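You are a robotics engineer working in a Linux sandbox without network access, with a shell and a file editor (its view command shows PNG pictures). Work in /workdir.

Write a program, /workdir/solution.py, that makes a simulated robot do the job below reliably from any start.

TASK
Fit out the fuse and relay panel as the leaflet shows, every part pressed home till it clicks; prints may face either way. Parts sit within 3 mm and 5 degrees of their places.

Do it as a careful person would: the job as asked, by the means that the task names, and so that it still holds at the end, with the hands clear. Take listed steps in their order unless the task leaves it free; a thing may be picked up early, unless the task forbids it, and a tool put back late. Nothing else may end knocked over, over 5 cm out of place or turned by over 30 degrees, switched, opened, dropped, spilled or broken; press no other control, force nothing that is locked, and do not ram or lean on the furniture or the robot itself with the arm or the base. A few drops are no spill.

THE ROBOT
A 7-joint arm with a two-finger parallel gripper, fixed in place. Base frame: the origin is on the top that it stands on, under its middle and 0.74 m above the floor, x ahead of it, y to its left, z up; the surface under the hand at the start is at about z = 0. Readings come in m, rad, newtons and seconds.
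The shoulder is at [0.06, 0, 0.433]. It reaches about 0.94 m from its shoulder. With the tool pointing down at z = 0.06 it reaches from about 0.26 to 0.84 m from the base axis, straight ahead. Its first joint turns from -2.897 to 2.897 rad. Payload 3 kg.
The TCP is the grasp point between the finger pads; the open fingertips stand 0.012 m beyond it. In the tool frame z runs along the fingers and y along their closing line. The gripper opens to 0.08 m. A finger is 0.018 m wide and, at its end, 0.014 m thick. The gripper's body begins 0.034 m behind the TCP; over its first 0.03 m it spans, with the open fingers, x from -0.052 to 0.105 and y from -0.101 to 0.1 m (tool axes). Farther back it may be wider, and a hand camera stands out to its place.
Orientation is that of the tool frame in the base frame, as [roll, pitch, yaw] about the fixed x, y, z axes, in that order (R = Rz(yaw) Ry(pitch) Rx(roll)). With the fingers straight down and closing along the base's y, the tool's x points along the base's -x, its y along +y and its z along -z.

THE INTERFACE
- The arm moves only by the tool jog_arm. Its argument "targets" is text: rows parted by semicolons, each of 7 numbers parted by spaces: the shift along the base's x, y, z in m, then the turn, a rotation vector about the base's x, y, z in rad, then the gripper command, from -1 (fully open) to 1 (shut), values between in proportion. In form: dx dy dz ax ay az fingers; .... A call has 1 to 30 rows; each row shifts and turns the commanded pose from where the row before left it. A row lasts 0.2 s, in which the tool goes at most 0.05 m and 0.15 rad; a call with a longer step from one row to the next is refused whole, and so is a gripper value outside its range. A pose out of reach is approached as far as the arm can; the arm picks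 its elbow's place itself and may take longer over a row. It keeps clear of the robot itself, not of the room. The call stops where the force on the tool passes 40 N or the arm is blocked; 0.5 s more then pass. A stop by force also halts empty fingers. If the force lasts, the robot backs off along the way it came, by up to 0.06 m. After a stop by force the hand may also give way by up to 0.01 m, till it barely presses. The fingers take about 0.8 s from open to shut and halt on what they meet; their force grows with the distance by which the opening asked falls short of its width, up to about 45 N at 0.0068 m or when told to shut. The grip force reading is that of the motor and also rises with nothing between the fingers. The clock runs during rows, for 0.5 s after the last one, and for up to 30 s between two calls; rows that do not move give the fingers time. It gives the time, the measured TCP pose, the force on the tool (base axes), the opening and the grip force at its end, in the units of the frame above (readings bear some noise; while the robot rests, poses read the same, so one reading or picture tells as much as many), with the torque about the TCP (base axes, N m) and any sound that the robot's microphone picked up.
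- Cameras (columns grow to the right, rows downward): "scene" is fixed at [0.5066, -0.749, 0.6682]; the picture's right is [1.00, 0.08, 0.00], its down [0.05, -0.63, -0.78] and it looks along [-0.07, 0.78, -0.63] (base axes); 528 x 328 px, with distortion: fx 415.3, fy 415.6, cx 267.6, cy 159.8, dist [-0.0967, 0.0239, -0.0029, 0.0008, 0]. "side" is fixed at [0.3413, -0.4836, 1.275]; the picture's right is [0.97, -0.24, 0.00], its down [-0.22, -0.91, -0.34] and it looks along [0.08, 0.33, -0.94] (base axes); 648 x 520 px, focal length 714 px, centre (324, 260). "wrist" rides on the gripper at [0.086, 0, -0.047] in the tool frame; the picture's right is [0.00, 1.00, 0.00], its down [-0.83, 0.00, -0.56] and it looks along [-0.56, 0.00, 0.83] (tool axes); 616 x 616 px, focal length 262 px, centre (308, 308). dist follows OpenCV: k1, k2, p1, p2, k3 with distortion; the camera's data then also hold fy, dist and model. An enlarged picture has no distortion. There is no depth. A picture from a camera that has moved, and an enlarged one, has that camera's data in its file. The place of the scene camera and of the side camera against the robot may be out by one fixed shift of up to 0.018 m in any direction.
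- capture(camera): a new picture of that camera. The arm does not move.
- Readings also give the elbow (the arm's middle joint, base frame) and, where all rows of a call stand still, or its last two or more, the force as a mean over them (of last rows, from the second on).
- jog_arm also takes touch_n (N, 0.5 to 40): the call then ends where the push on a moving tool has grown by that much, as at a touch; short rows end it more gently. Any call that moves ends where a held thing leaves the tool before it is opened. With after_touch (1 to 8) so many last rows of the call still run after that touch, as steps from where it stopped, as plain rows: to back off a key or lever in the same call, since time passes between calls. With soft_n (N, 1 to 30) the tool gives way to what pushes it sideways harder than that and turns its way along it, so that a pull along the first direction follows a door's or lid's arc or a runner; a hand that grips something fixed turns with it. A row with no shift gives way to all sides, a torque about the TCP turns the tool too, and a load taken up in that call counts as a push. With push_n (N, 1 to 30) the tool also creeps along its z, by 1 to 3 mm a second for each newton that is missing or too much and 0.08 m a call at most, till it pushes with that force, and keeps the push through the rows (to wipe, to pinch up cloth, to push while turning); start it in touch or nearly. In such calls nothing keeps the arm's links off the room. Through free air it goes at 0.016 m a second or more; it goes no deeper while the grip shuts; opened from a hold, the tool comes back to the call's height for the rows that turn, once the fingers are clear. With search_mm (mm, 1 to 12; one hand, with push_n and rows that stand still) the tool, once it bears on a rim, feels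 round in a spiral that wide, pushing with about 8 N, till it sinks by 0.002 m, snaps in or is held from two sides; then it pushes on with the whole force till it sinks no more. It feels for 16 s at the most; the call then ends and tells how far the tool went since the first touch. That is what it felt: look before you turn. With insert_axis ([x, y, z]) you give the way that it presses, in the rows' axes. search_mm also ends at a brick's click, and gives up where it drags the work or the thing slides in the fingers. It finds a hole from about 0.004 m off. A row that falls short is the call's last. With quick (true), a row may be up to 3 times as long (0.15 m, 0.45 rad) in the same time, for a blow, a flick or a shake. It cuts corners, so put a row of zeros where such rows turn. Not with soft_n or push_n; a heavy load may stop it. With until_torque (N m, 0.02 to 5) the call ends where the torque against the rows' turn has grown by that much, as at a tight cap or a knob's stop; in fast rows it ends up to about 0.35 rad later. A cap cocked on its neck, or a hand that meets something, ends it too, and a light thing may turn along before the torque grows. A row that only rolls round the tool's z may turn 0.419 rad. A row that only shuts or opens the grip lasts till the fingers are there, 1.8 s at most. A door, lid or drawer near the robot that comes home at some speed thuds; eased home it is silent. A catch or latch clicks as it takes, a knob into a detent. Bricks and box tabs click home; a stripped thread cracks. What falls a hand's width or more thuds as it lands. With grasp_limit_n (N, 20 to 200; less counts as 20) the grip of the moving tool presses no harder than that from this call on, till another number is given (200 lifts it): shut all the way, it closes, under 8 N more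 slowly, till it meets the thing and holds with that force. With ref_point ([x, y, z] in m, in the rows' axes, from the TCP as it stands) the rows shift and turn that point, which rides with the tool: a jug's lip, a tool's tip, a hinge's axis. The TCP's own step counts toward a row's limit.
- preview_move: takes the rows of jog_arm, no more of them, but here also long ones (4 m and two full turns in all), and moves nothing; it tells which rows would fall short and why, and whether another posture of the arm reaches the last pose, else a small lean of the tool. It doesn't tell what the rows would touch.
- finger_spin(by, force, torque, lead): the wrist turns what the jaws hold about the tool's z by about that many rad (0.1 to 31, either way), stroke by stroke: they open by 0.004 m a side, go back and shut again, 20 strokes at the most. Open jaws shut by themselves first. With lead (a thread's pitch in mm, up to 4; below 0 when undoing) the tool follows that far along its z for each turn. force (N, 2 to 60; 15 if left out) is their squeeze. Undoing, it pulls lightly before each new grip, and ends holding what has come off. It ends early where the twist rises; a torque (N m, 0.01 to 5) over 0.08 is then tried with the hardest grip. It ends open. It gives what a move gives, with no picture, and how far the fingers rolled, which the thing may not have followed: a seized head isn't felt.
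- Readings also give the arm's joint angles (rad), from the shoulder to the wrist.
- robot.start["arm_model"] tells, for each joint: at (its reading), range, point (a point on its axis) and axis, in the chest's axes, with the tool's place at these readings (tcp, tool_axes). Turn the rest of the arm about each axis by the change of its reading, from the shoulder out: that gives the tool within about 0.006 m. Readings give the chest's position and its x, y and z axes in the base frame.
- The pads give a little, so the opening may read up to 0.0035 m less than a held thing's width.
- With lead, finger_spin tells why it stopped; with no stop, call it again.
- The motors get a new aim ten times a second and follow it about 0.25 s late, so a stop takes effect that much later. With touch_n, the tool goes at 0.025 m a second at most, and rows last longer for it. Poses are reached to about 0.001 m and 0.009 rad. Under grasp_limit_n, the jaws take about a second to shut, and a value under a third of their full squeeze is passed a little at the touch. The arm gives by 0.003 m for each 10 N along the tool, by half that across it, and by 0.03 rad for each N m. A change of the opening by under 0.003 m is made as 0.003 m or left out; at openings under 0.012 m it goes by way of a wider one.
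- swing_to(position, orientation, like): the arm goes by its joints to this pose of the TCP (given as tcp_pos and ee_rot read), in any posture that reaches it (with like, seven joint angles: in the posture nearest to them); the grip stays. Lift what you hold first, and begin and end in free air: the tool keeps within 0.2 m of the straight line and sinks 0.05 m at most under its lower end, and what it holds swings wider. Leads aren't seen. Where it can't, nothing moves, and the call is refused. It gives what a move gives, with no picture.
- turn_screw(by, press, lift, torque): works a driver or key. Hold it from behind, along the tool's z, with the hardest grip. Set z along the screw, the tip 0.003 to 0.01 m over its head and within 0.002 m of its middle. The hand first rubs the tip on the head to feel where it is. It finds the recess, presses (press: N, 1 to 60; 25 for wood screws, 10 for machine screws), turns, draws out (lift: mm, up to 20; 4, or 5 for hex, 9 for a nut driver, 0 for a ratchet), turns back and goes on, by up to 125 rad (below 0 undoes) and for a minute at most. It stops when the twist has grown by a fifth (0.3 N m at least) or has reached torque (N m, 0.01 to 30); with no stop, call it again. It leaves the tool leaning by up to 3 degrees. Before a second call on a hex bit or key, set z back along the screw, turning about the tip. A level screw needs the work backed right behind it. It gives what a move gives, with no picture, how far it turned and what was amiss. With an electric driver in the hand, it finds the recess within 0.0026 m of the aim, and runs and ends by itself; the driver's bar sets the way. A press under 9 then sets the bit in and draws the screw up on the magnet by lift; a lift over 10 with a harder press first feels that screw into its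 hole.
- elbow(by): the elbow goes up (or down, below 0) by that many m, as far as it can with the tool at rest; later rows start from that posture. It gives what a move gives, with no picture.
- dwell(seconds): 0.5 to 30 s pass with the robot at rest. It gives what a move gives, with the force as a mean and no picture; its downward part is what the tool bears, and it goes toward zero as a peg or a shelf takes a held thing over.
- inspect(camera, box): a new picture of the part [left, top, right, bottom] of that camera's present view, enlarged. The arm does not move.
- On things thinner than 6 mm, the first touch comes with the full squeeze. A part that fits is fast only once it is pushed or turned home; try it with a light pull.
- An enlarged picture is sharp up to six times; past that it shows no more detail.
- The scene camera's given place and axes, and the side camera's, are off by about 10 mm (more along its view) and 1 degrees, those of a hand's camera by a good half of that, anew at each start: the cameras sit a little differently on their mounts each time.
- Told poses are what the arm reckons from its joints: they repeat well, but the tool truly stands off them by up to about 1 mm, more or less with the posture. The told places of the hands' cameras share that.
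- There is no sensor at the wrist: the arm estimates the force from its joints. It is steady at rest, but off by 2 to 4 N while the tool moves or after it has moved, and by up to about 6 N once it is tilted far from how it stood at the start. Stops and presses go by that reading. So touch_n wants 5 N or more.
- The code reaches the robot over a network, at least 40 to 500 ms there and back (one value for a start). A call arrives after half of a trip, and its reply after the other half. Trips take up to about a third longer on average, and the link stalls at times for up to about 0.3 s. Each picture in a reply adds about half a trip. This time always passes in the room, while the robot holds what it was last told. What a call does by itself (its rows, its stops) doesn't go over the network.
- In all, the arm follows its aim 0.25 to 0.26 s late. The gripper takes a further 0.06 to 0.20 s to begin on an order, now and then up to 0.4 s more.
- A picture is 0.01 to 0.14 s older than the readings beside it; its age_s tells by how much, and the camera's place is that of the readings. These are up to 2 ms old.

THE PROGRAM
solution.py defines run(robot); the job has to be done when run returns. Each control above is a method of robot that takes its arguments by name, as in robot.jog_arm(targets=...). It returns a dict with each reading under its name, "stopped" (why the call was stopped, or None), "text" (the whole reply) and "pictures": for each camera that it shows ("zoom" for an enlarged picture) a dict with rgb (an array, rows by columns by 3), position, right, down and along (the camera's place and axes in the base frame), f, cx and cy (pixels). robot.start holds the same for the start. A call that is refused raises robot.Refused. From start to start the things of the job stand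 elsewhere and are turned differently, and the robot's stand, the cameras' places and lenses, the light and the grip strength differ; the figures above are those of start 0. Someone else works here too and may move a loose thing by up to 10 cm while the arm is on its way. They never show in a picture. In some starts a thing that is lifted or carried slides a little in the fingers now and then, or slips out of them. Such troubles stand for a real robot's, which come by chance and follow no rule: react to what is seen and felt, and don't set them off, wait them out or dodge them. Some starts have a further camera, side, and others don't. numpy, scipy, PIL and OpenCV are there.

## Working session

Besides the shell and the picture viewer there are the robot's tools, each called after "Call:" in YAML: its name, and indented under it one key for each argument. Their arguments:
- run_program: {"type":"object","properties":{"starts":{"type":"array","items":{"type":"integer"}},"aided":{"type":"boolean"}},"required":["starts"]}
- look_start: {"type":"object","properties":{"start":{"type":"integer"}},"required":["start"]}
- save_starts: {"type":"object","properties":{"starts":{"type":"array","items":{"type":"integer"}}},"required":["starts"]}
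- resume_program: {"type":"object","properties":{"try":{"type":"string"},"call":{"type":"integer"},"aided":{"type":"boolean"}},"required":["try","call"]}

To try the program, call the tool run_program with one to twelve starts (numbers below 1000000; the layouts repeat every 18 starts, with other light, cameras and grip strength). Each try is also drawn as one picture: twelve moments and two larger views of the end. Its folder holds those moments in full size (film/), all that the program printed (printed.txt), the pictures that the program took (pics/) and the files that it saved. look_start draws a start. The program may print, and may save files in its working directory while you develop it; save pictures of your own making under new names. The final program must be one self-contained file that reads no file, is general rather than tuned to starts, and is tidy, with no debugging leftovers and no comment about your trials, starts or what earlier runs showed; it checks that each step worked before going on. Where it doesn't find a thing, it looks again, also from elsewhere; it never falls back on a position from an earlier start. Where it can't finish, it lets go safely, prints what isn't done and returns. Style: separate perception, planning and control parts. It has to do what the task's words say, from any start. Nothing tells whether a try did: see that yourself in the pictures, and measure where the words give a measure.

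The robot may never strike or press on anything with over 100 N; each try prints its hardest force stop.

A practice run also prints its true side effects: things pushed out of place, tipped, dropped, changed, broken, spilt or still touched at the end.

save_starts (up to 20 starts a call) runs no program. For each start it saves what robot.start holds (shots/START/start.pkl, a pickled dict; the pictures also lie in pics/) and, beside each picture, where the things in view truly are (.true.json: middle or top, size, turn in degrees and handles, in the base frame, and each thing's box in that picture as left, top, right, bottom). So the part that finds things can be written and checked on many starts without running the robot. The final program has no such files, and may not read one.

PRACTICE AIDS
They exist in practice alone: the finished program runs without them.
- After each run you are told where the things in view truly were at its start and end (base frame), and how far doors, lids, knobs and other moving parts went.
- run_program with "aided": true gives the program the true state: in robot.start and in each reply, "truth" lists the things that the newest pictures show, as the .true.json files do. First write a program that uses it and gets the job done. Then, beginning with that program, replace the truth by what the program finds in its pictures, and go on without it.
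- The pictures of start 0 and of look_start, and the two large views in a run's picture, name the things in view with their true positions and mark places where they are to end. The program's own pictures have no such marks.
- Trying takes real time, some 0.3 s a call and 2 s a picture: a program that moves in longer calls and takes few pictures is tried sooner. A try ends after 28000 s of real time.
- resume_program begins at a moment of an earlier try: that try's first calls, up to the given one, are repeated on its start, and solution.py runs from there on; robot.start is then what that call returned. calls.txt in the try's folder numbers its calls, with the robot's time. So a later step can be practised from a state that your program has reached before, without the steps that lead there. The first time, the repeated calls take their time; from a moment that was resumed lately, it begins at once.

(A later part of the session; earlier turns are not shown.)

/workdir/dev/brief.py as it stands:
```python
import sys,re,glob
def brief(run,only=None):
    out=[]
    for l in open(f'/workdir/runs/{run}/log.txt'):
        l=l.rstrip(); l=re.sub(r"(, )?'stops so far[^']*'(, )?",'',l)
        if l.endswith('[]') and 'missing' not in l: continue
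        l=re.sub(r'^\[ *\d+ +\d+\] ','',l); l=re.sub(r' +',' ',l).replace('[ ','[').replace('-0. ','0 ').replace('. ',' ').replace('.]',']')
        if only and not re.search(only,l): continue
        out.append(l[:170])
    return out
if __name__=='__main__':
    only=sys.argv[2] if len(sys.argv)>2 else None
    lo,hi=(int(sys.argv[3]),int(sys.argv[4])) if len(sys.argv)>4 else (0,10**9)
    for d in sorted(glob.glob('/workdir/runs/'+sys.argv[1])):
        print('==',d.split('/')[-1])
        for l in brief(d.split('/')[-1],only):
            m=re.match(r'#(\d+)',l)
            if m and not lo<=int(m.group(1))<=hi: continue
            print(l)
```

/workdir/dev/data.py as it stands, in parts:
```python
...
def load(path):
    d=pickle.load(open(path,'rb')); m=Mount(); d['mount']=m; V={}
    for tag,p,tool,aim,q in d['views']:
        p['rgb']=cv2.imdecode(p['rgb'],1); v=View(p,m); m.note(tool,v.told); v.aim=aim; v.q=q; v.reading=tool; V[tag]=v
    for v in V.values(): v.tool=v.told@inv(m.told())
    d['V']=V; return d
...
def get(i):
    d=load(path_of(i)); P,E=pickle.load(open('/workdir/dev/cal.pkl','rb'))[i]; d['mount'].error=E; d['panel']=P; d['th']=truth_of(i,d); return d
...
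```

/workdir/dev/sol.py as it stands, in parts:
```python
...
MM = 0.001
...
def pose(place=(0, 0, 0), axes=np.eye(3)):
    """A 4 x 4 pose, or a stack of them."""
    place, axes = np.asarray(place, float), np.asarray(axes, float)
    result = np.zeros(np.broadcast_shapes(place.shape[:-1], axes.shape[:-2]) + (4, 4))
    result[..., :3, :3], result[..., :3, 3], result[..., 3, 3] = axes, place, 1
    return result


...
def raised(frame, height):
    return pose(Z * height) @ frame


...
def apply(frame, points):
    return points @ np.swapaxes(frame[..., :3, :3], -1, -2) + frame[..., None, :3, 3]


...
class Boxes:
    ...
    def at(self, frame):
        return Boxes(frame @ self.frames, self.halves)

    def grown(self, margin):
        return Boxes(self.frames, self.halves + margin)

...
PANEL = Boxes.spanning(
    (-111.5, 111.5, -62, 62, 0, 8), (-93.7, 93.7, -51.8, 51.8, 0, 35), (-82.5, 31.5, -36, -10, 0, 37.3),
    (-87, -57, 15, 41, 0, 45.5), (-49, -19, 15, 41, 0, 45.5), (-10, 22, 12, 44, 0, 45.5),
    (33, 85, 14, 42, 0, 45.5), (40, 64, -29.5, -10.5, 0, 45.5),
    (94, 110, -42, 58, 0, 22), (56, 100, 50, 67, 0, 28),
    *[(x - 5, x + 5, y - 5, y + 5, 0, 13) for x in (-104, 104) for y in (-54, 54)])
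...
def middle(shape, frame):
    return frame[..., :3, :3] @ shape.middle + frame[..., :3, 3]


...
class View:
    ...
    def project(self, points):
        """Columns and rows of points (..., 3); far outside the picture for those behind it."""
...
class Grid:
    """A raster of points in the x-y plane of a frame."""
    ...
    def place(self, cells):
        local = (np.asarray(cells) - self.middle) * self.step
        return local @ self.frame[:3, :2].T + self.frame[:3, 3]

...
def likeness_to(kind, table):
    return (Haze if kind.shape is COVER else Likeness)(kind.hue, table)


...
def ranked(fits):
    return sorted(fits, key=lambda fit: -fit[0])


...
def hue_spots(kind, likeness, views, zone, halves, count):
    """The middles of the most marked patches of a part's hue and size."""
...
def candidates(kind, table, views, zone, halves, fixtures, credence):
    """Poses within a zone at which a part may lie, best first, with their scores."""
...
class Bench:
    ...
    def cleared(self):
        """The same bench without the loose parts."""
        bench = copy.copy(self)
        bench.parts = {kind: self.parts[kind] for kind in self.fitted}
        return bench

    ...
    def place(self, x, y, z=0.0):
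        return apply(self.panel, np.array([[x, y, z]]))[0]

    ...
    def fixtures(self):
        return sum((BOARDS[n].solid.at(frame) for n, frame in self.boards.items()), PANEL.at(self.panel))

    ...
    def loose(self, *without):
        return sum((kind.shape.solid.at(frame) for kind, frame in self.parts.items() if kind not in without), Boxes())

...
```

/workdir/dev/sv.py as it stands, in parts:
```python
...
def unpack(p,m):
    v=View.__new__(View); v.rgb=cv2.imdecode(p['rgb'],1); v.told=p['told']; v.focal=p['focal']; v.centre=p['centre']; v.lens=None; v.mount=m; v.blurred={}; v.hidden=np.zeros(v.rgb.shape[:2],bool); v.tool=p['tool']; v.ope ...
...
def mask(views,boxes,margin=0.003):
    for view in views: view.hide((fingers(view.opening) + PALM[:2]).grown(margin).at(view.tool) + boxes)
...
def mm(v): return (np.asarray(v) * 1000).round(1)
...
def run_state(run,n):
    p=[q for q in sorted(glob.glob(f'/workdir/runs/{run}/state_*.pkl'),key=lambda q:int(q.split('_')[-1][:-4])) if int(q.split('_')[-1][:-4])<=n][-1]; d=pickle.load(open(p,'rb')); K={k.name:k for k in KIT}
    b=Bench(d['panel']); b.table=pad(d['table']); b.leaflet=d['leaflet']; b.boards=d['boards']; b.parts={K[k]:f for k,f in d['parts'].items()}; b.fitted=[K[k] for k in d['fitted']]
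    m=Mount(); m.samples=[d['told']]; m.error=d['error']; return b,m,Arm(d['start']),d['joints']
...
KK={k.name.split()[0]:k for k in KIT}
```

```bash
cd /workdir/dev; sed -n 1,45p tail.py | cut -c1-260; ls /workdir/runs/043_start1062/*stock*
```

```text
import pickle, time, os, resource
LOG = open('log.txt', 'w'); T0 = time.time()
np.set_printoptions(suppress=True, linewidth=200, precision=4)
cv2.setNumThreads(1)
def log(*a): print('[%4.0f %4.0f]' % (time.time() - T0, time.process_time()), *a, file=LOG, flush=True)
def pack(v):
    return dict(rgb=cv2.imencode('.png', v.rgb)[1], told=v.told, focal=v.focal, centre=v.centre, tool=v.tool, opening=v.opening)
import traceback
NAMES = dict(zip([k.name for k in KIT], ['twenty amp fuse','ten amp fuse','five amp fuse','fifteen amp fuse','seven and a half amp fuse','thirty amp fuse','fuse cover','starter relay','lamp relay','flasher unit','ignition unit','diode block','test port bung'])
TRUTH = {}
CALLS = open('calls2.txt', 'w')
class Spy:
    def __init__(s, robot): s.robot = robot; s.n = 0; s.start = robot.start; s.Refused = robot.Refused
    def __getattr__(s, name):
        f = getattr(s.robot, name)
        def call(**k):
            s.n += 1
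            try: r = f(**k)
            except s.Refused as e:
                log('#%d REFUSED' % s.n, name, np.round(k.get('like', 0), 2), e); raise
            for t in r.get('truth') or []: TRUTH[t['name']] = t
            if 'tcp_pos' in r:
                kk = {a: (b.split(';')[0] + ' x%d' % (b.count(';') + 1) if a == 'targets' else b) for a, b in k.items() if a not in ('like', 'position', 'orientation')}
                extra = [l for l in r['text'].splitlines() if l.split(':')[0] not in ('t', 'tcp_pos', 'ee_rot', 'ft_force', 'ft_torque', 'grip_width', 'finger_force', 'joint angles', 'elbow', 'chest position', 'chest axes') and not l.startswith(('joints allow'
                print(s.n, r['t'], name, kk, r['tcp_pos'], r['ee_rot'], 'F', r['ft_force'], 'w', r['grip_width'], r['finger_force'], 'q', r['joint angles'], np.round(k.get('like', 0), 2).tolist(), extra, file=CALLS, flush=True)
                odd = [l for l in extra if 'changed by as much as was asked' not in l and not l.startswith(('mean', 'heard: snap'))]
                if odd and name in ('jog_arm', 'swing_to'): log('#%d' % s.n, name, [l[:110] for l in odd])
            return r
        return call
def mm(v): return (np.asarray(v) * 1000).round(1)
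def vec(F): return np.concatenate([mm(F[:3, 3]), np.degrees(Rotation.from_matrix(F[:3, :3]).as_rotvec()).round(1)])
def centre(shape, F): return apply(F, ((shape.corners.min(0) + shape.corners.max(0)) / 2)[None])[0]
def versus(kind, F):
    t = TRUTH.get(NAMES[kind.name])
    return '' if t is None else 'err %s tilt %.0f/%s' % (mm(centre(kind.shape, F) - t['centre']), np.degrees(np.arccos(np.clip(F[2, 2], -1, 1))), t.get('tilt'))
def wrap(cls, name, after=None, before=None):
    f = getattr(cls, name)
    def g(s, *a, **k):
        if before: before(s, *a, **k)
        try: r = f(s, *a, **k)
        except Trouble as e:
            if not hasattr(e, 'seen'): log('#%d  %s TROUBLE' % (SPY.n, name), e)
            e.seen = 1; raise
        except Exception:
            log('#%d  %s CRASH' % (SPY.n, name), traceback.format_exc()[-700:]); raise
/workdir/runs/043_start1062/shot_056_stock.pkl
/workdir/runs/043_start1062/shot_1147_stock.pkl
/workdir/runs/043_start1062/shot_1610_stock.pkl
/workdir/runs/043_start1062/shot_229_stock.pkl
/workdir/runs/043_start1062/shot_298_stock.pkl
/workdir/runs/043_start1062/shot_431_stock.pkl
/workdir/runs/043_start1062/shot_564_stock.pkl
/workdir/runs/043_start1062/shot_982_stock.pkl
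```

```bash
cd /workdir/dev; sed -n 45,64p tail.py | cut -c1-420; cat > q62.py <<'E'
from sv import *
import time
run='043_start1062'; n=int(sys.argv[1])
b,m,arm,j=run_state(run,n)
d=pickle.load(open(f'/workdir/runs/{run}/shot_{n}_stock.pkl','rb'))
print(d.keys(), type(d.get('view')))
E
python3 q62.py 298
```

```text
            log('#%d  %s CRASH' % (SPY.n, name), traceback.format_exc()[-700:]); raise
        if after: after(s, r, *a, **k)
        return r
    setattr(cls, name, g)
Driver.force = property(lambda s: np.array(s.reply['ft_force']))
_zoom = Driver.zoom
RECENT = []
def zoom(s, *a):
    s.last = _zoom(s, *a); RECENT.append(pack(s.last)); del RECENT[:-24]; return s.last
Driver.zoom = zoom
def keep(tag, s, kind, F, count=1):
    pickle.dump(dict(tag=tag, kind=kind and kind.name, F=F, view=RECENT[-1], views=RECENT[-count:], error=s.driver.mount.error, table=s.bench.table, truth=kind and TRUTH.get(NAMES[kind.name])), open('shot_%03d_%s.pkl' % (SPY.n, tag), 'wb'))
LAST = {}
def spy_fn(name):
    f = globals()[name]
    def g(*a, **k):
        LAST[name + '_args'] = a; LAST[name] = f(*a, **k); return LAST[name]
    globals()[name] = g
for _n in ('pinpoint', 'slide_in_hand', 'refit'): spy_fn(_n)
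wrap(Scout, 'travel'); wrap(Scout, 'find'); wrap(Scout, 'survey', lambda s, r: log('#%d surveyed' % SPY.n, vec(s.driver.mount.error)))
dict_keys(['tag', 'kind', 'F', 'view', 'views', 'error', 'table', 'truth']) <class 'dict'>
```

```bash
cd /workdir/dev; cat > q62.py <<'E'
from sv import *
import time
run='043_start1062'; n=int(sys.argv[1])
b,m,arm,j=run_state(run,n)
d=pickle.load(open(f'/workdir/runs/{run}/shot_{n}_stock.pkl','rb'))
tiles=[unpack(p,m) for p in d['views']]
P=b.place(-0.1121,-0.0745,0.0023)
screens, fitted = b.screens().grown(0.003), b.cleared().loose().grown(MM)
mask(tiles, screens + fitted + PANEL.at(b.panel).grown(-2 * MM))
crops=[]
for v in tiles:
    u=v.project(P[None])[0]
    if 30<u[0]<v.rgb.shape[1]-30 and 30<u[1]<v.rgb.shape[0]-30:
        im=v.rgb.copy(); im[v.hidden]//=2
        im=cv2.copyMakeBorder(im,70,70,70,70,0); x,y=int(u[0])+70,int(u[1])+70
        crops.append(cv2.resize(im[y-70:y+70,x-70:x+70],(280,280)))
if crops: cv2.imwrite(f'/tmp/q62_{n}.png',np.hstack(crops)[...,::-1])
k=KK['5']; t=time.time()
fits=candidates(k,b.table,tiles,b.panel @ pose(-Y * 0.055),(0.45,0.375),b.fixtures(),b.credence)
for s,f in ranked(fits)[:6]: print(n,round(s,3),mm(apply(inv(b.panel),middle(k.shape,f)[None])[0]))
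print(mm(apply(inv(b.panel),hue_spots(k,likeness_to(k,b.table),tiles,b.panel @ pose(-Y * 0.055),(0.45,0.375),40))).round()[:,:2].tolist(),time.time()-t)
E
for n in 229 298 1610; do python3 q62.py $n > /tmp/q62_$n.txt 2>&1 & done; wait; cat /tmp/q62_*.txt
```

```text
1610 0.648 [-112.2  -74.2    2.5]
1610 0.243 [-80.2  66.5   5.9]
1610 0.219 [-66.   66.4   7.6]
1610 0.2 [-38.1  66.3   4.6]
1610 0.2 [-18.   66.5   5.2]
1610 0.198 [-39.3  66.3  13.3]
[[-112.0, -75.0], [48.0, 65.0], [-74.0, 63.0], [-24.0, 63.0], [-46.0, 63.0], [-6.0, 65.0], [110.0, 61.0], [-390.0, -153.0], [-114.0, -17.0], [-416.0, -133.0], [-450.0, -105.0], [-114.0, -33.0], [-114.0, 17.0], [114.0, -45.0], [-114.0, -1.0], [-234.0, -299.0], [-430.0, -121.0], [114.0, -1.0], [172.0, 285.0], [114.0, -25.0], [112.0, -59.0], [-314.0, 269.0], [30.0, -65.0], [2.0, -65.0], [-252.0, 85.0], [-376.0, 295.0], [176.0, 263.0], [224.0, 263.0], [76.0, -65.0], [-206.0, 75.0], [262.0, 321.0], [50.0, -65.0], [62.0, -65.0], [114.0, 33.0], [254.0, 287.0], [374.0, 303.0], [-68.0, -65.0], [-284.0, 179.0], [94.0, -65.0], [-208.0, 169.0]] 2.397085428237915
229 0.297 [ -9.6 111.4   6.2]
229 0.266 [180.1  87.4   5.8]
229 0.263 [18.7 64.6  6.3]
229 0.189 [42.6 65.1 12.7]
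229 0.173 [-77.4  63.4  14.4]
229 0.16 [-62.5  65.9   3.8]
[[44.0, 63.0], [18.0, 63.0], [-62.0, 65.0], [-80.0, 65.0], [-14.0, 63.0], [-112.0, -1.0], [-112.0, 45.0], [-112.0, 23.0], [-338.0, -199.0], [-112.0, -17.0], [-112.0, -29.0], [-358.0, -187.0], [-312.0, 291.0], [-14.0, 111.0], [180.0, 89.0], [-450.0, -101.0], [-428.0, -119.0], [-416.0, -131.0], [176.0, 277.0], [-354.0, 295.0], [32.0, -63.0], [316.0, 257.0], [420.0, 291.0], [258.0, 299.0], [42.0, -89.0], [74.0, 69.0], [238.0, 295.0], [-308.0, 255.0], [-4.0, -63.0], [-296.0, -237.0], [-76.0, -63.0], [222.0, 291.0], [-410.0, 299.0], [-140.0, -119.0], [-432.0, 303.0], [-132.0, -131.0], [112.0, 59.0], [78.0, -63.0], [164.0, 209.0], [266.0, 279.0]] 3.785842180252075
298 0.326 [ -9.3 111.6   6.3]
298 0.243 [179.9  87.5   5.5]
298 0.224 [-68.8  65.6   4.6]
298 0.214 [46.1 65.3  3.8]
298 0.181 [-85.6  63.3  15.2]
298 0.174 [-32.   60.9  12.5]
[[32.0, 63.0], [-78.0, 65.0], [-112.0, -25.0], [-112.0, 33.0], [4.0, 63.0], [-112.0, 13.0], [-110.0, 61.0], [-338.0, -199.0], [-358.0, -189.0], [-112.0, -5.0], [-18.0, 65.0], [-112.0, -47.0], [-14.0, 111.0], [-312.0, 291.0], [-414.0, -133.0], [-428.0, -121.0], [-450.0, -105.0], [180.0, 89.0], [178.0, 279.0], [-362.0, 299.0], [70.0, 69.0], [222.0, 289.0], [44.0, -89.0], [178.0, 263.0], [314.0, 257.0], [420.0, 291.0], [-296.0, -237.0], [-6.0, -63.0], [24.0, -65.0], [260.0, 299.0], [-140.0, -119.0], [-56.0, -63.0], [-308.0, 251.0], [-132.0, -131.0], [74.0, -63.0], [-410.0, 303.0], [374.0, 281.0], [-434.0, 305.0], [266.0, 281.0], [166.0, 213.0]] 3.6523759365081787
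```

```bash
cd /workdir/dev; python3 -c "
import cv2,numpy as np
ims=[cv2.imread(f'/tmp/q62_{n}.png') for n in (229,298,1610)]
W=max(i.shape[1] for i in ims)
cv2.imwrite('/tmp/q62.png',np.vstack([np.pad(i,((0,0),(0,W-i.shape[1]),(0,0))) for i in ims]))"; python3 brief.py '043_start1062' '.' 168 192 | cut -c1-220
```

```text
== 043_start1062
#168 examine 5 A fuse True 0.78 [-223.6 -37.4 10.3] [0 1 0.04]
#168 take 5 A fuse move cost 3.9 lean 2->2 closing [0 0 -1] [-0.4 11.1 3 ]
#173 sight 0.82 [-0.5 0 0 ] 0.7
#174 down 1.2 [0.3 0.8 0.7 0.1 0.1 0.1]
#176 took 17.9 of 19.0
#183 set down [150 -200 2.3]
#191 examine 5 A fuse False 0.03 [150 -200 2.3] [0 1 0.04]
end 1686 407656
```

View /tmp/q62.png

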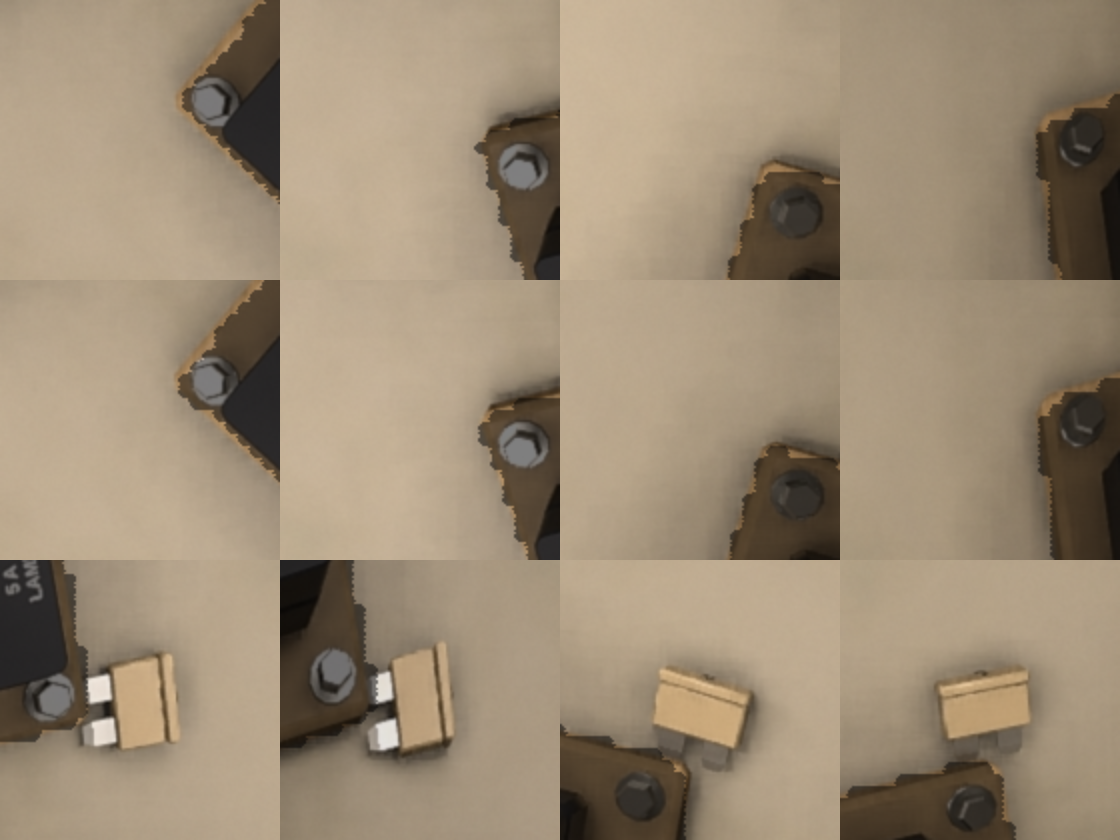

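```bash
cd /workdir/dev; cat > q62b.py <<'E'
from sv import *
run='043_start1062'; n=int(sys.argv[1])
b,m,arm,j=run_state(run,n)
d=pickle.load(open(f'/workdir/runs/{run}/shot_{n}_stock.pkl','rb'))
tiles=[unpack(p,m) for p in d['views']]
g=Grid(raised(b.panel,0.01)@pose(-Y*0.055),0.45,0.375,0.0006)
pts=g.points.reshape(-1,3); out=np.zeros((len(pts),3),np.uint8); bestd=np.full(len(pts),9e9)
for v in tiles:
    u=v.project(pts); H,W=v.rgb.shape[:2]
    ok=(u[:,0]>0)&(u[:,0]<W-1)&(u[:,1]>0)&(u[:,1]<H-1)
    dd=np.where(ok,norm(u-[W/2,H/2],axis=1),9e9); s=dd<bestd
    out[s]=v.rgb[u[s,1].astype(int),u[s,0].astype(int)]; bestd[s]=dd[s]
im=out.reshape(*g.points.shape[:2],3)[::-1]
cv2.imwrite(f'/tmp/q62b_{n}.png',im[...,::-1]); print(im.shape)
for k,f in b.parts.items(): print(k.name,mm(apply(inv(b.panel),middle(k.shape,f)[None])[0]))
E
python3 q62b.py 298; grep -E "^(17[6-9]|18[0-4]) " /workdir/runs/043_start1062/calls2.txt | cut -c1-330
```

```text
(1251, 1501, 3)
20 A fuse [-35.  -23.   42.4]
10 A fuse [-54.  -23.   42.4]
fuse cover [-203.7   48.6   16.1]
ignition unit [222.6  66.7  10.8]
flasher unit [-4.9 89.5 11.2]
starter relay [  44.9 -107.2   10.7]
lamp relay [173.1  72.6   9.5]
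test port bung [ 181.  -127.8    9. ]
diode block [212.9 153.1   6.4]
5 A fuse [ -9.3 111.6   6.3]
15 A fuse [104.8 -50.8  11.7]
7.5 A fuse [-138.7 -127.1    3.2]
30 A fuse [-172.2  -70.7   11.3]
176 272.9 jog_arm {'targets': '-0.000127 -0.000080 0.003747 0.000000 0.000000 0.000000 1.000000 x8'} [0.3251, 0.0776, 0.1314] [-3.101, 0.002, -1.01] F [-0.4, 0.4, 0.1] w 0.0179 18.7 q [0.387, 0.351, -0.333, 2.649, -2.313, -0.182, 0.267] 0 []
177 275.6 swing_to {} [0.5128, -0.3037, 0.1806] [-3.065, 0.442, 1.979] F [-0.3, -0.8, 0.2] w 0.0177 18.5 q [-0.197, 0.44, -0.433, 2.325, -0.983, 0.155, 1.573] [-0.22, 0.44, -0.4, 2.32, -1.03, 0.17, 1.6] []
178 277.3 swing_to {} [0.4998, -0.3225, 0.1561] [3.086, 0.258, 1.231] F [0.4, -0.5, 0.5] w 0.0177 18.8 q [-0.304, 0.49, -0.305, 2.285, -0.344, 0.286, 1.662] [-0.32, 0.49, -0.3, 2.28, -0.37, 0.28, 1.68] []
179 278.9 swing_to {} [0.4865, -0.3039, 0.1235] [-3.098, -0.003, 0.559] F [-0.5, 0.0, 0.9] w 0.0177 18.4 q [-0.431, 0.539, -0.162, 2.244, 0.264, 0.415, 1.766] [-0.44, 0.54, -0.16, 2.24, 0.25, 0.41, 1.78] []
180 280.7 jog_arm {'targets': '-0.000334 0.000534 -0.014987 0.000000 0.000000 0.000000 1.000000 x5'} [0.4853, -0.3007, 0.0484] [-3.1, -0.004, 0.56] F [0.2, -0.2, 0.7] w 0.0177 18.4 q [-0.473, 0.737, -0.103, 2.169, 0.323, 0.288, 1.719] 0 []
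181 284.0 jog_arm {'targets': '-0.000099 0.000158 -0.004425 0.000000 0.000000 0.000000 1.000000 x13', 'touch_n': 6} [0.4848, -0.2998, 0.0133] [-3.1, -0.004, 0.56] F [0.4, -0.1, 1.6] w 0.0177 18.4 q [-0.49, 0.834, -0.079, 2.119, 0.34, 0.241, 1.703] 0 ["stopped in row 13: the force on the tool changed by as much as was asked; the 
182 285.2 jog_arm {'targets': '0.000000 0.000000 0.000000 0.000000 0.000000 0.000000 0.349885 x1', 'grasp_limit_n': 200} [0.4848, -0.2999, 0.0133] [-3.1, -0.004, 0.56] F [0.2, 0.3, 1.3] w 0.0258 0.1 q [-0.49, 0.834, -0.079, 2.119, 0.34, 0.241, 1.703] 0 ['mean force: [0.25, 0.15, 1.37]']
183 287.2 jog_arm {'targets': '0.000111 -0.000178 0.004996 0.000000 0.000000 0.000000 0.349885 x7'} [0.4856, -0.3032, 0.1241] [-3.098, 0.004, 0.562] F [-0.2, -0.5, -0.4] w 0.0258 0.2 q [-0.393, 0.541, -0.197, 2.244, 0.29, 0.421, 1.747] 0 []
184 289.0 swing_to {} [0.4237, -0.3802, 0.1411] [-2.612, -0.207, -0.108] F [1.4, 1.0, -1.2] w 0.0258 0.1 q [-0.929, 0.585, -0.003, 2.049, 0.648, 0.906, 1.751] [-0.92, 0.58, -0.01, 2.05, 0.66, 0.91, 1.74] []
```

View /tmp/q62b_298.png

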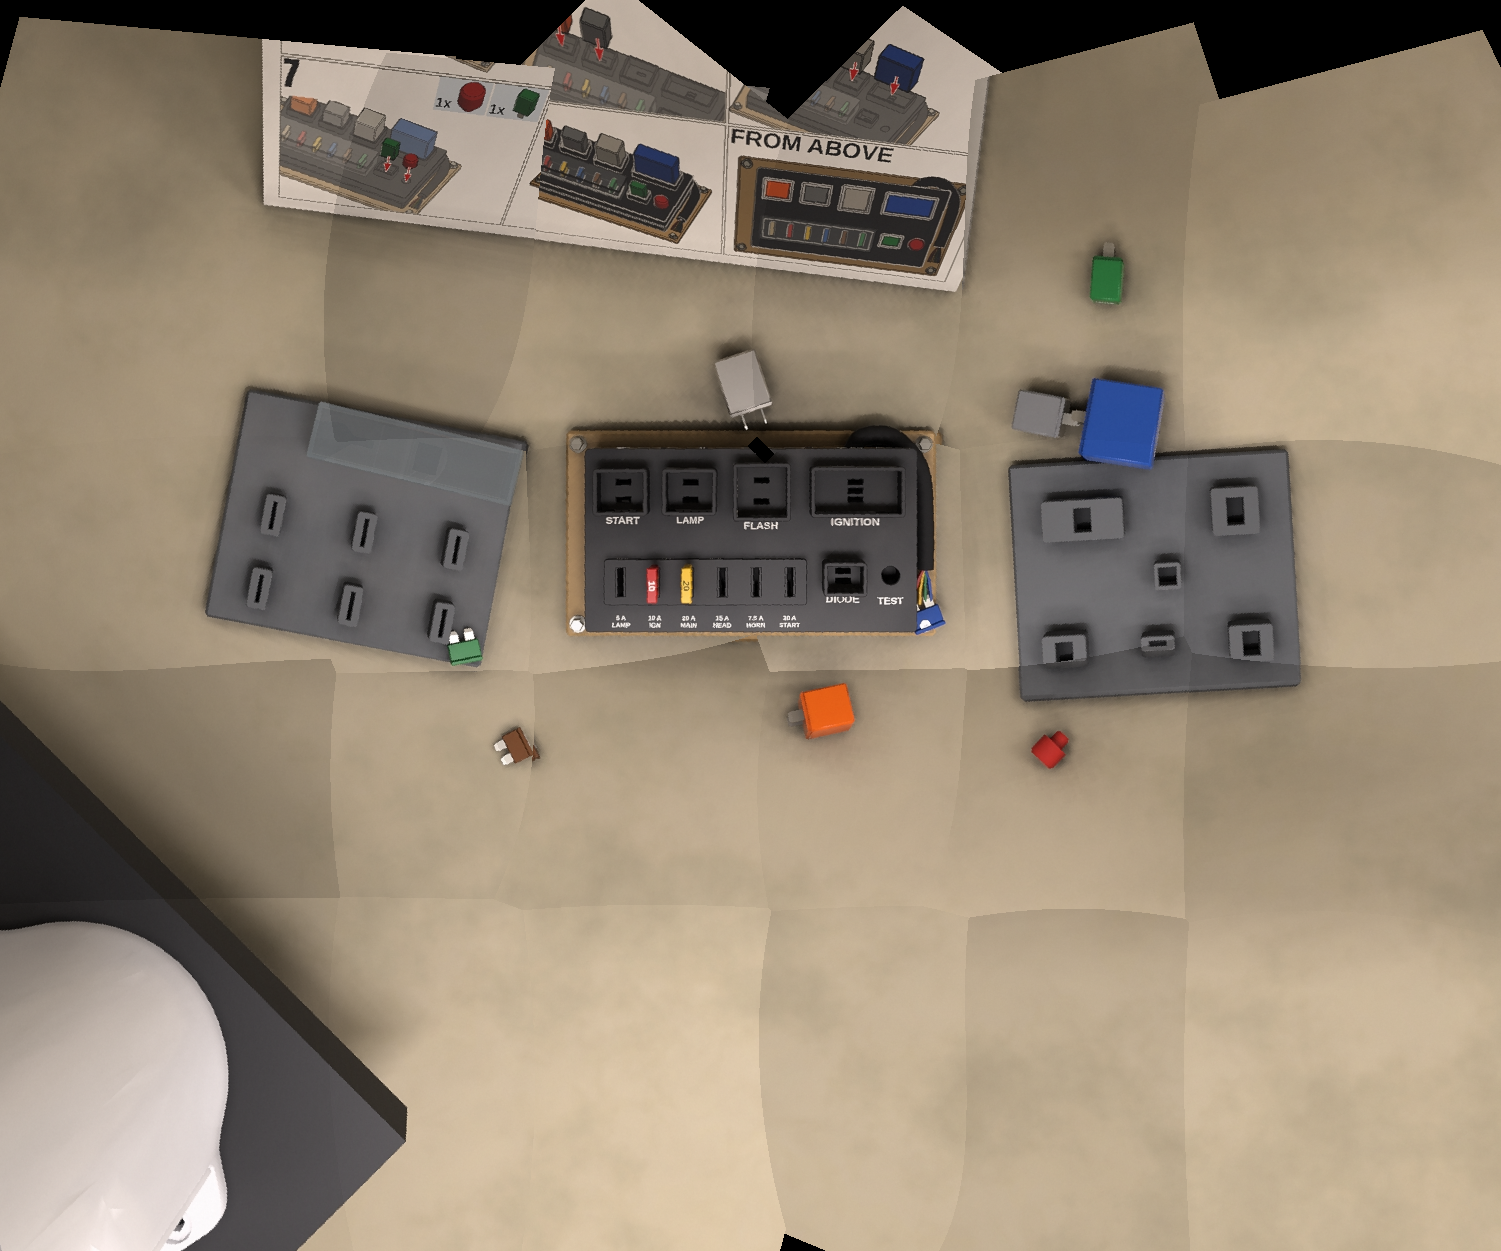

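```bash
cd /workdir/runs/043_start1062; grep -nE "thud|left the tool" calls2.txt | cut -d' ' -f1-3 | tr '\n' ';'; echo; grep -E "capture" calls.txt | head -30 | tr '\n' ';'; ls pics | sort -n | sed -n 60,130p | tr '\n' ' '; python3 /workdir/dev/brief.py '043_start1062' '.' 960 1110 | cut -c1-200 | head -50
```

```text
773:1247 2044.7 swing_to;
5 6.2 s capture;11 9.2 s capture;17 12.1 s capture;23 14.9 s capture;29 17.7 s capture;35 20.8 s capture;195 302.9 s capture;201 306.0 s capture;207 308.6 s capture;213 311.6 s capture;219 314.4 s capture;225 317.4 s capture;264 422.2 s capture;270 425.3 s capture;276 428.1 s capture;282 431.0 s capture;288 433.7 s capture;294 436.8 s capture;397 656.6 s capture;403 660.5 s capture;409 663.1 s capture;415 666.2 s capture;421 669.1 s capture;427 672.1 s capture;530 887.8 s capture;536 890.9 s capture;542 893.6 s capture;548 896.5 s capture;554 899.2 s capture;560 902.3 s capture;038_wrist.png 039_zoom.json 039_zoom.png 040_zoom.json 040_zoom.png 041_zoom.json 041_zoom.png 042_zoom.json 042_zoom.png 046_zoom.json 046_zoom.png 050_zoom.json 050_zoom.png 052_zoom.json 052_zoom.png 056_zoom.json 056_zoom.png 059_zoom.json 059_zoom.png 063_zoom.json 063_zoom.png 066_zoom.json 066_zoom.png 069_zoom.json 069_zoom.png 073_zoom.json 073_zoom.png 079_zoom.json 079_zoom.png 093_zoom.json 093_zoom.png 098_zoom.json 098_zoom.png 102_zoom.json 102_zoom.png 106_zoom.json 106_zoom.png 116_zoom.json 116_zoom.png 118_zoom.json 118_zoom.png 133_zoom.json 133_zoom.png 136_zoom.json 136_zoom.png 138_zoom.json 138_zoom.png 142_zoom.json 142_zoom.png 145_zoom.json 145_zoom.png 148_zoom.json 148_zoom.png 156_zoom.json 156_zoom.png 165_zoom.json 165_zoom.png 167_zoom.json 167_zoom.png 181_zoom.json 181_zoom.png 184_zoom.json 184_zoom.png 187_zoom.json 187_zoom.png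 190_zoom.json 190_zoom.png 193_zoom.json 193_zoom.png 195_zoom.json 195_zoom.png == 043_start1062
#982 stock 2 missing [] off []
#990 examine 30 A fuse True 0.80 [-165.7 -2.8 16.7] [0.5 0.85 -0.17]
#990 take 30 A fuse move cost 4.5 lean 10->14 closing [1 0 0] [0 12.2 1.3]
#995 sight 0.89 [0 0.1 0 ] -0.7
#996 down 0.0 [0.6 -0.6 0.4 0.1 0.1 0.2]
#998 took 18.2 of 19.6
#1005 set down [50 -240 2.3]
#1013 examine 30 A fuse True 0.76 [50.3 -239.2 2.3] [0 1 0.04]
#1013 take 30 A fuse FIT cost 3.4 lean 52->36 closing [1 0 -0] [0 12.6 14.5]
#1018 sight 0.80 [-0.1 0.1 0 ] 0.2
#1019 down 2.5 [-0.5 -0.3 1.2 0.1 0 0 ]
#1021 took 17.9 of 19.1
#1025 panel [-0.2 -0.1 0 0 0 0 ]
#1027 held False [0.5 0.3 -1.1] [-2.8 -0.3 0.1]
#1028 enter [-0.7 -0.1 -1.2] F6c
#1035 DONE 30 A fuse
#1035 press 0.9 F16c
#1043 review 20 A f 0.40 [0.5 0 1.2] 2; 10 A f 0.34 [0.5 0.1 1.5] 3; 15 A f 0.39 [0.4 0.1 1.5] 1; 7.5 A 0.51 [-0.1 -0.1 1.6] 1; 30 A f 0.39 [0.2 0.1 1.9] 1
#1051 examine starter relay True 0.49 [45 -107.1 10 ] [0 1 0]
#1051 take starter relay move cost 0.9 lean 0->0 closing [1 0 0] [0 11 14.5]
#1055 sight 0.73 [0.3 -0.1 0 ] 0.2
#1057 reach_down TROUBLE the fingers met something beside the starter relay
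#1067 examine starter relay True 0.51 [45.1 -107.4 10 ] [0 1 0]
#1067 take starter relay move cost 0.9 lean 0->0 closing [-1 0 -0] [0 11 15]
#1074 sight 0.60 [-0.8 0 0 ] 0.2
#1076 reach_down TROUBLE the fingers met something beside the starter relay
#1085 examine starter relay True 0.52 [44.3 -107.9 10 ] [0 1 0]
#1085 slide starter relay lean 0 [-30 -30 0]
#1089 sight 0.58 [-0.3 -0.5 0 ] 0.5
#1093 slid to [44.2 -150.3 10 ]
#1102 examine starter relay True 0.47 [43.8 -148.2 10 ] [0 1 0]
#1102 take starter relay move cost 0.7 lean 0->0 closing [1 0 0] [0 5 14.5]
#1106 sight 0.69 [0.2 -0.2 0 ] 0.0
#1108 reach_down TROUBLE the fingers met something beside the starter relay
#1109 DOUBT starter relay
end 1686 407656
```

```bash
cd /workdir/runs/043_start1062; ls pics/*wrist.png | sort | head -40 | tr '\n' ' '; python3 - <<'E'
import cv2,glob,numpy as np,os
ps=sorted(glob.glob('pics/*_wrist.png'),key=lambda p:int(os.path.basename(p).split('_')[0]))
print(len(ps))
sel=[ps[2],ps[8],ps[14],ps[-14],ps[-8],ps[-1]]
print(sel)
ims=[cv2.imread(p) for p in sel]
cv2.imwrite('/tmp/w62.png',np.vstack([np.hstack(ims[:3]),np.hstack(ims[3:])]))
E
grep -E "^(1057|1056|1076|1108|124[4-8]) " calls2.txt | cut -c1-420
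```

```text
pics/000_wrist.png pics/006_wrist.png pics/012_wrist.png pics/019_wrist.png pics/025_wrist.png pics/032_wrist.png pics/038_wrist.png pics/1006_wrist.png pics/1012_wrist.png pics/1018_wrist.png pics/1024_wrist.png pics/1031_wrist.png pics/1037_wrist.png pics/1174_wrist.png pics/1180_wrist.png pics/1186_wrist.png pics/1192_wrist.png pics/1198_wrist.png pics/1204_wrist.png pics/1644_wrist.png pics/1650_wrist.png pics/1656_wrist.png pics/1662_wrist.png pics/1668_wrist.png pics/1674_wrist.png pics/225_wrist.png pics/231_wrist.png pics/238_wrist.png pics/244_wrist.png pics/250_wrist.png pics/256_wrist.png pics/299_wrist.png pics/305_wrist.png pics/311_wrist.png pics/317_wrist.png pics/323_wrist.png pics/329_wrist.png pics/439_wrist.png pics/445_wrist.png pics/451_wrist.png 49
['pics/012_wrist.png', 'pics/231_wrist.png', 'pics/305_wrist.png', 'pics/1031_wrist.png', 'pics/1198_wrist.png', 'pics/1674_wrist.png']
1056 1750.5 jog_arm {'targets': '0.000028 -0.000009 -0.004444 0.000000 -0.000000 0.000431 0.225000 x14', 'touch_n': 6} [0.474, -0.1574, 0.028] [-3.14, 0.0, 2.572] F [-1.7, -1.3, 2.2] w 0.0313 0.0 q [-0.368, 0.712, -0.002, 2.419, -0.045, 0.009, 0.244] 0 ["stopped in row 11: the force on the tool changed by as much as was asked; the commanded pose now lies on the row's line, as far along as the tool got"]
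1057 1751.9 jog_arm {'targets': '-0.000292 -0.000045 -0.002291 0.001344 -0.000855 0.005545 0.225000 x6', 'touch_n': 8} [0.474, -0.1576, 0.0278] [3.14, 0.003, 2.581] F [-0.8, -0.6, 3.6] w 0.0313 0.1 q [-0.375, 0.714, 0.002, 2.421, -0.051, 0.002, 0.236] 0 ["stopped in row 4: the force on the tool changed by as much as was asked; the commanded pose now lies on the row's line, as far along as the tool got"]
1076 1782.5 jog_arm {'targets': '-0.000375 0.000246 -0.002191 -0.001354 0.000838 0.001967 0.225000 x6', 'touch_n': 8} [0.4731, -0.1582, 0.0277] [3.142, 0.0, -0.555] F [-0.4, 0.3, 3.6] w 0.0313 0.0 q [-0.387, 0.712, 0.002, 2.421, -0.105, 0.007, -2.869] 0 ["stopped in row 4: the force on the tool changed by as much as was asked; the commanded pose now lies on the row's line, as far along as the tool got"]
1108 1834.4 jog_arm {'targets': '0.000126 0.000058 -0.004196 -0.001459 -0.000869 -0.001136 0.225000 x7', 'touch_n': 8} [0.4442, -0.1859, 0.0276] [3.14, -0.002, 2.597] F [-0.6, 0.0, 2.2] w 0.0313 0.0 q [-0.456, 0.702, 0.003, 2.466, -0.007, -0.024, 0.099] 0 ["stopped in row 3: the force on the tool changed by as much as was asked; the commanded pose now lies on the row's line, as far along as the tool got"]
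1244 2038.4 jog_arm {'targets': '0.000000 0.000000 0.000000 0.000000 0.000000 0.000000 1.000000 x1', 'grasp_limit_n': 200} [0.434, -0.2072, 0.0151] [-3.14, -0.766, 1.032] F [0.3, 1.4, -0.1] w 0.0235 37.8 q [-0.88, 0.808, 0.166, 2.218, 1.166, 0.689, 0.23] 0 ['mean force: [0.18, 1.26, -0.09]']
1245 2040.5 jog_arm {'targets': '0.000000 0.000000 0.005000 0.000000 0.000000 0.000000 1.000000 x7'} [0.4341, -0.2073, 0.125] [3.137, -0.773, 1.028] F [0.5, 0.9, -1.6] w 0.0235 37.8 q [-0.867, 0.475, 0.145, 2.4, 1.094, 0.801, 0.389] 0 []
1246 2042.6 swing_to {} [0.458, -0.0983, 0.1351] [2.438, -0.457, 2.787] F [0.5, 1.9, -1.0] w 0.0235 38.0 q [-0.744, 0.51, 0.262, 2.321, 0.648, 0.96, -0.508] [-0.74, 0.51, 0.26, 2.32, 0.65, 0.96, -0.51] []
1247 2044.7 swing_to {} [0.4482, -0.0261, 0.1429] [2.347, 0.15, -2.175] F [0.6, 0.7, -1.4] w 0.0235 37.4 q [-0.614, 0.543, 0.374, 2.243, 0.204, 1.114, -1.408] [-0.62, 0.54, 0.37, 2.24, 0.2, 1.11, -1.42] ['heard: thud']
1248 2046.7 swing_to {} [0.4487, 0.0046, 0.1524] [2.623, 0.608, -0.784] F [-0.7, -1.0, 0.4] w 0.0235 37.9 q [-0.499, 0.579, 0.499, 2.162, -0.251, 1.269, -2.309] [-0.49, 0.57, 0.49, 2.17, -0.24, 1.26, -2.32] []
```

View /tmp/w62.png

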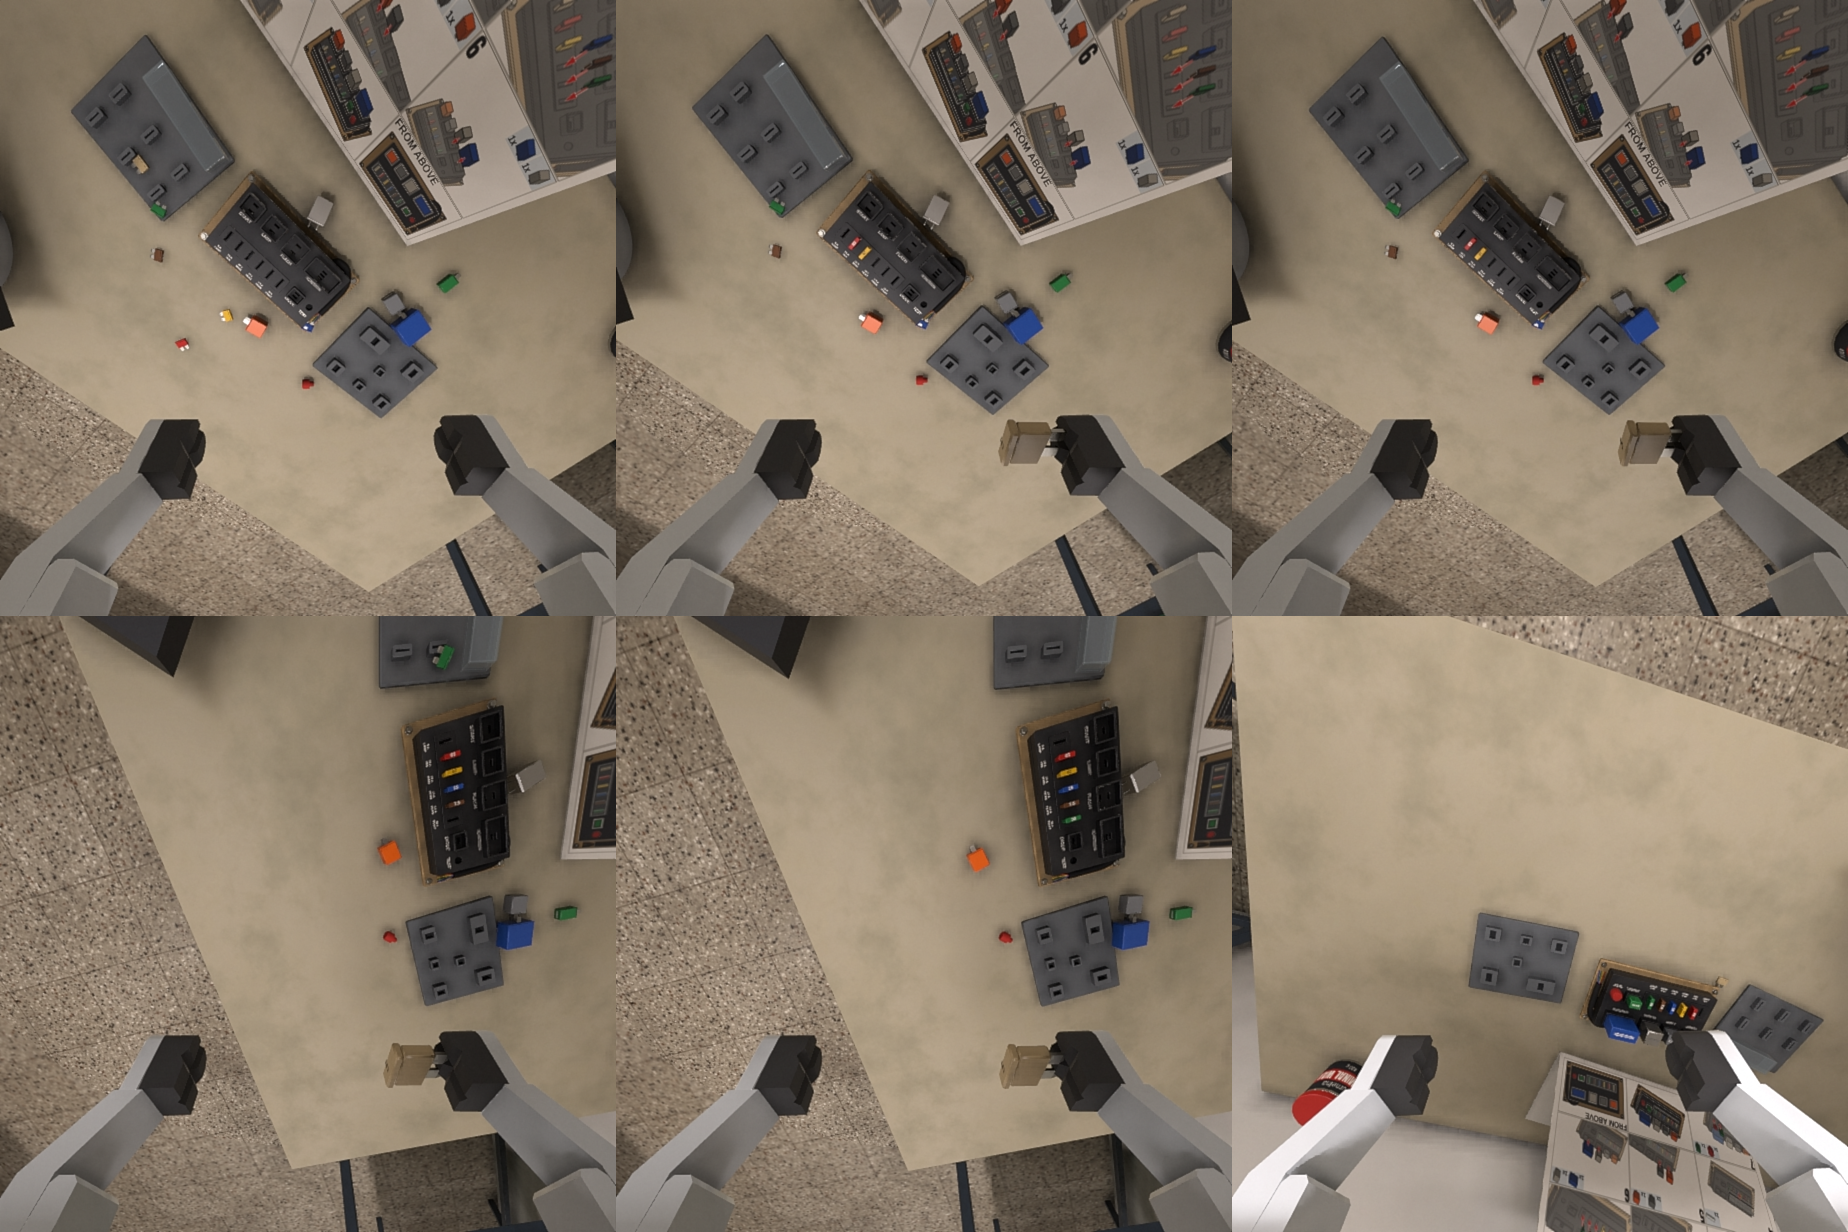

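```bash
cd /workdir/runs/043_start1062; awk '$1>=174 && $1<=1250' calls2.txt | grep "grasp_limit_n" | grep "1.000000 x1" | sed -E "s/^([0-9]+) .*limit_n': ([0-9]+).* w ([0-9.]+) ([0-9.]+) q.*/\1 lim \2 w \3 f \4/" | tr '\n' ';'; echo; cat /workdir/dev/src/70_driver.py | sed -n 14,113p; cd /workdir/runs; grep -h "closing \[-\?0 -\?0 -\?1\]" 0{38,40,41,42,43}_*/log.txt | sed -E 's/^\[[ 0-9]+\] //' | cut -c1-120 | awk '{print $3,$4,$5,$6}' | sort | uniq -c
```

```text
175 lim 20 w 0.0179 f 17.2;192 lim 200 w 0.08 f 0.1;243 lim 200 w 0.0163 f 37.5;262 lim 200 w 0.08 f 0.1;501 lim 200 w 0.0163 f 38.0;528 lim 200 w 0.0798 f 0.1;653 lim 200 w 0.0182 f 38.5;674 lim 200 w 0.0179 f 38.0;705 lim 200 w 0.0182 f 37.9;737 lim 200 w 0.0182 f 38.1;771 lim 200 w 0.0182 f 37.6;791 lim 200 w 0.0182 f 38.1;802 lim 200 w 0.0163 f 37.9;827 lim 200 w 0.0182 f 37.8;850 lim 200 w 0.0179 f 38.1;883 lim 200 w 0.0179 f 37.3;895 lim 200 w 0.0163 f 38.1;921 lim 200 w 0.0179 f 37.8;945 lim 200 w 0.0796 f 0.0;997 lim 200 w 0.0182 f 37.7;1020 lim 200 w 0.0179 f 38.3;1031 lim 200 w 0.0163 f 37.6;1086 lim 200 w 0.0163 f 38.0;1110 lim 200 w 0.0798 f 0.0;1222 lim 200 w 0.0232 f 38.1;1244 lim 200 w 0.0235 f 37.8;
    """Moves the robot and keeps its latest readings."""

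    def __init__(self, robot):
        self.robot = robot
        self.mount = Mount()
        self.command = -1.0
        self.clicks, self.popped = 0, False
        self.note(robot.start)
        self.aim = self.tool
        self.mount.note(self.tool, View(robot.start['pictures']['wrist']).told)

    def note(self, reply):
        self.reply = reply
        self.tool = pose(reply['tcp_pos'], Rotation.from_euler('xyz', reply['ee_rot']).as_matrix())
        self.joints = np.array(reply['joint angles'])
        self.opening = reply['grip_width']
        heard = [line for line in reply['text'].splitlines() if line.startswith('heard')]
        self.clicks += any('snap' in line or 'click' in line for line in heard)
        self.popped |= any('pop' in line for line in heard)

    def swing(self, goal, joints):
        """Go by the joints to a pose; tells whether the arm took the order."""
        angles = Rotation.from_matrix(goal[:3, :3]).as_euler('xyz')
        try:
            self.note(self.robot.swing_to(position=goal[:3, 3].tolist(), orientation=angles.tolist(),
                                          like=joints.tolist()))
        except self.robot.Refused:
            return False
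        if not self.settle(goal):
            raise Trouble('a swing was stopped')
        return True

    def follow(self, *legs, **options):
        """Go straight from goal to goal, each given with its longest step a row; tells whether the tool got there."""
        rows, start = [], self.aim
        for goal, step in legs:
            shift, spin = difference(goal, start)
            count = int(np.ceil(max(norm(shift) / step, norm(spin) / 0.1, 1)))
            rows += [' '.join(f'{value:.6f}' for value in (*shift / count, *spin / count, self.command))] * count
            start = goal
        for done in range(0, len(rows), 30):
            self.note(self.robot.jog_arm(targets=';'.join(rows[done:done + 30]), **options))
            if self.reply['stopped']:
                break
        return self.settle(start)

    def glide(self, goal, step=0.025, **options):
        return self.follow((goal, step), **options)

    def feel(self, near, goal, force):
        """Go to a pose near a goal and creep on; tells whether the tool met that force on the way."""
        return not self.follow((near, 5 * MM), (goal, 1.2 * MM), touch_n=force)

    def touch(self, near, goal):
        """Feel for a light touch; an early one is tried again, since the force reading wavers as the arm sets off."""
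        met = self.feel(near, goal, 6)
        return self.feel(near, goal, 8) if met and self.tool[2, 3] > near[2, 3] - 2 * MM else met

    def withdraw(self, way):
        """Back out along an approach, slowly at first; go on after a stop."""
        for _ in range(4):
            if self.follow((pose(way.back * 0.015) @ self.aim, 5 * MM), (way.hover, 0.025)):
                return

    def search(self, millimetres):
        """Bear down lightly and feel round in a spiral until the tool sinks."""
        self.note(self.robot.jog_arm(targets=f'0 0 0 0 0 0 {self.command}', push_n=10, search_mm=millimetres,
                                     insert_axis=[0, 0, -1]))
        self.aim = self.tool

    def settle(self, goal):
        arrived = not self.reply['stopped'] and 'out of reach' not in self.reply['text']
        self.aim = goal if arrived else self.tool
        return arrived

    def grip(self, opening, limit=200):
        command = float(np.clip(1 - opening / 0.04, -1, 1))
        if command != self.command:
            self.command = command
            self.glide(self.aim, grasp_limit_n=limit)

    def look(self):
        return self.wrist_view(self.robot.capture(camera='wrist')['pictures']['wrist'])

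    def zoom(self, place, radius):
        """An enlarged picture of a ball round a place."""
        whole = View(self.robot.start['pictures']['wrist'], self.mount)
        whole.told = self.tool @ self.mount.told()
        size = len(whole.rgb)
        local = apply(inv(whole.frame), place[None])[0]
        half = np.clip(whole.focal[0] * radius * norm(local) / local[2] ** 2, size / 12, size / 2)
        column, row = np.clip(whole.project(place), half, size - half)
        box = [int(column - half), int(row - half), int(column - half) + int(2 * half), int(row - half) + int(2 * half)]
        return self.wrist_view(self.robot.inspect(camera='wrist', box=box)['pictures']['zoom'])

    def wrist_view(self, picture):
        view = View(picture, self.mount)
        self.mount.note(self.tool, view.told)
        view.tool, view.opening = view.told @ inv(self.mount.told()), self.opening
        return view
```

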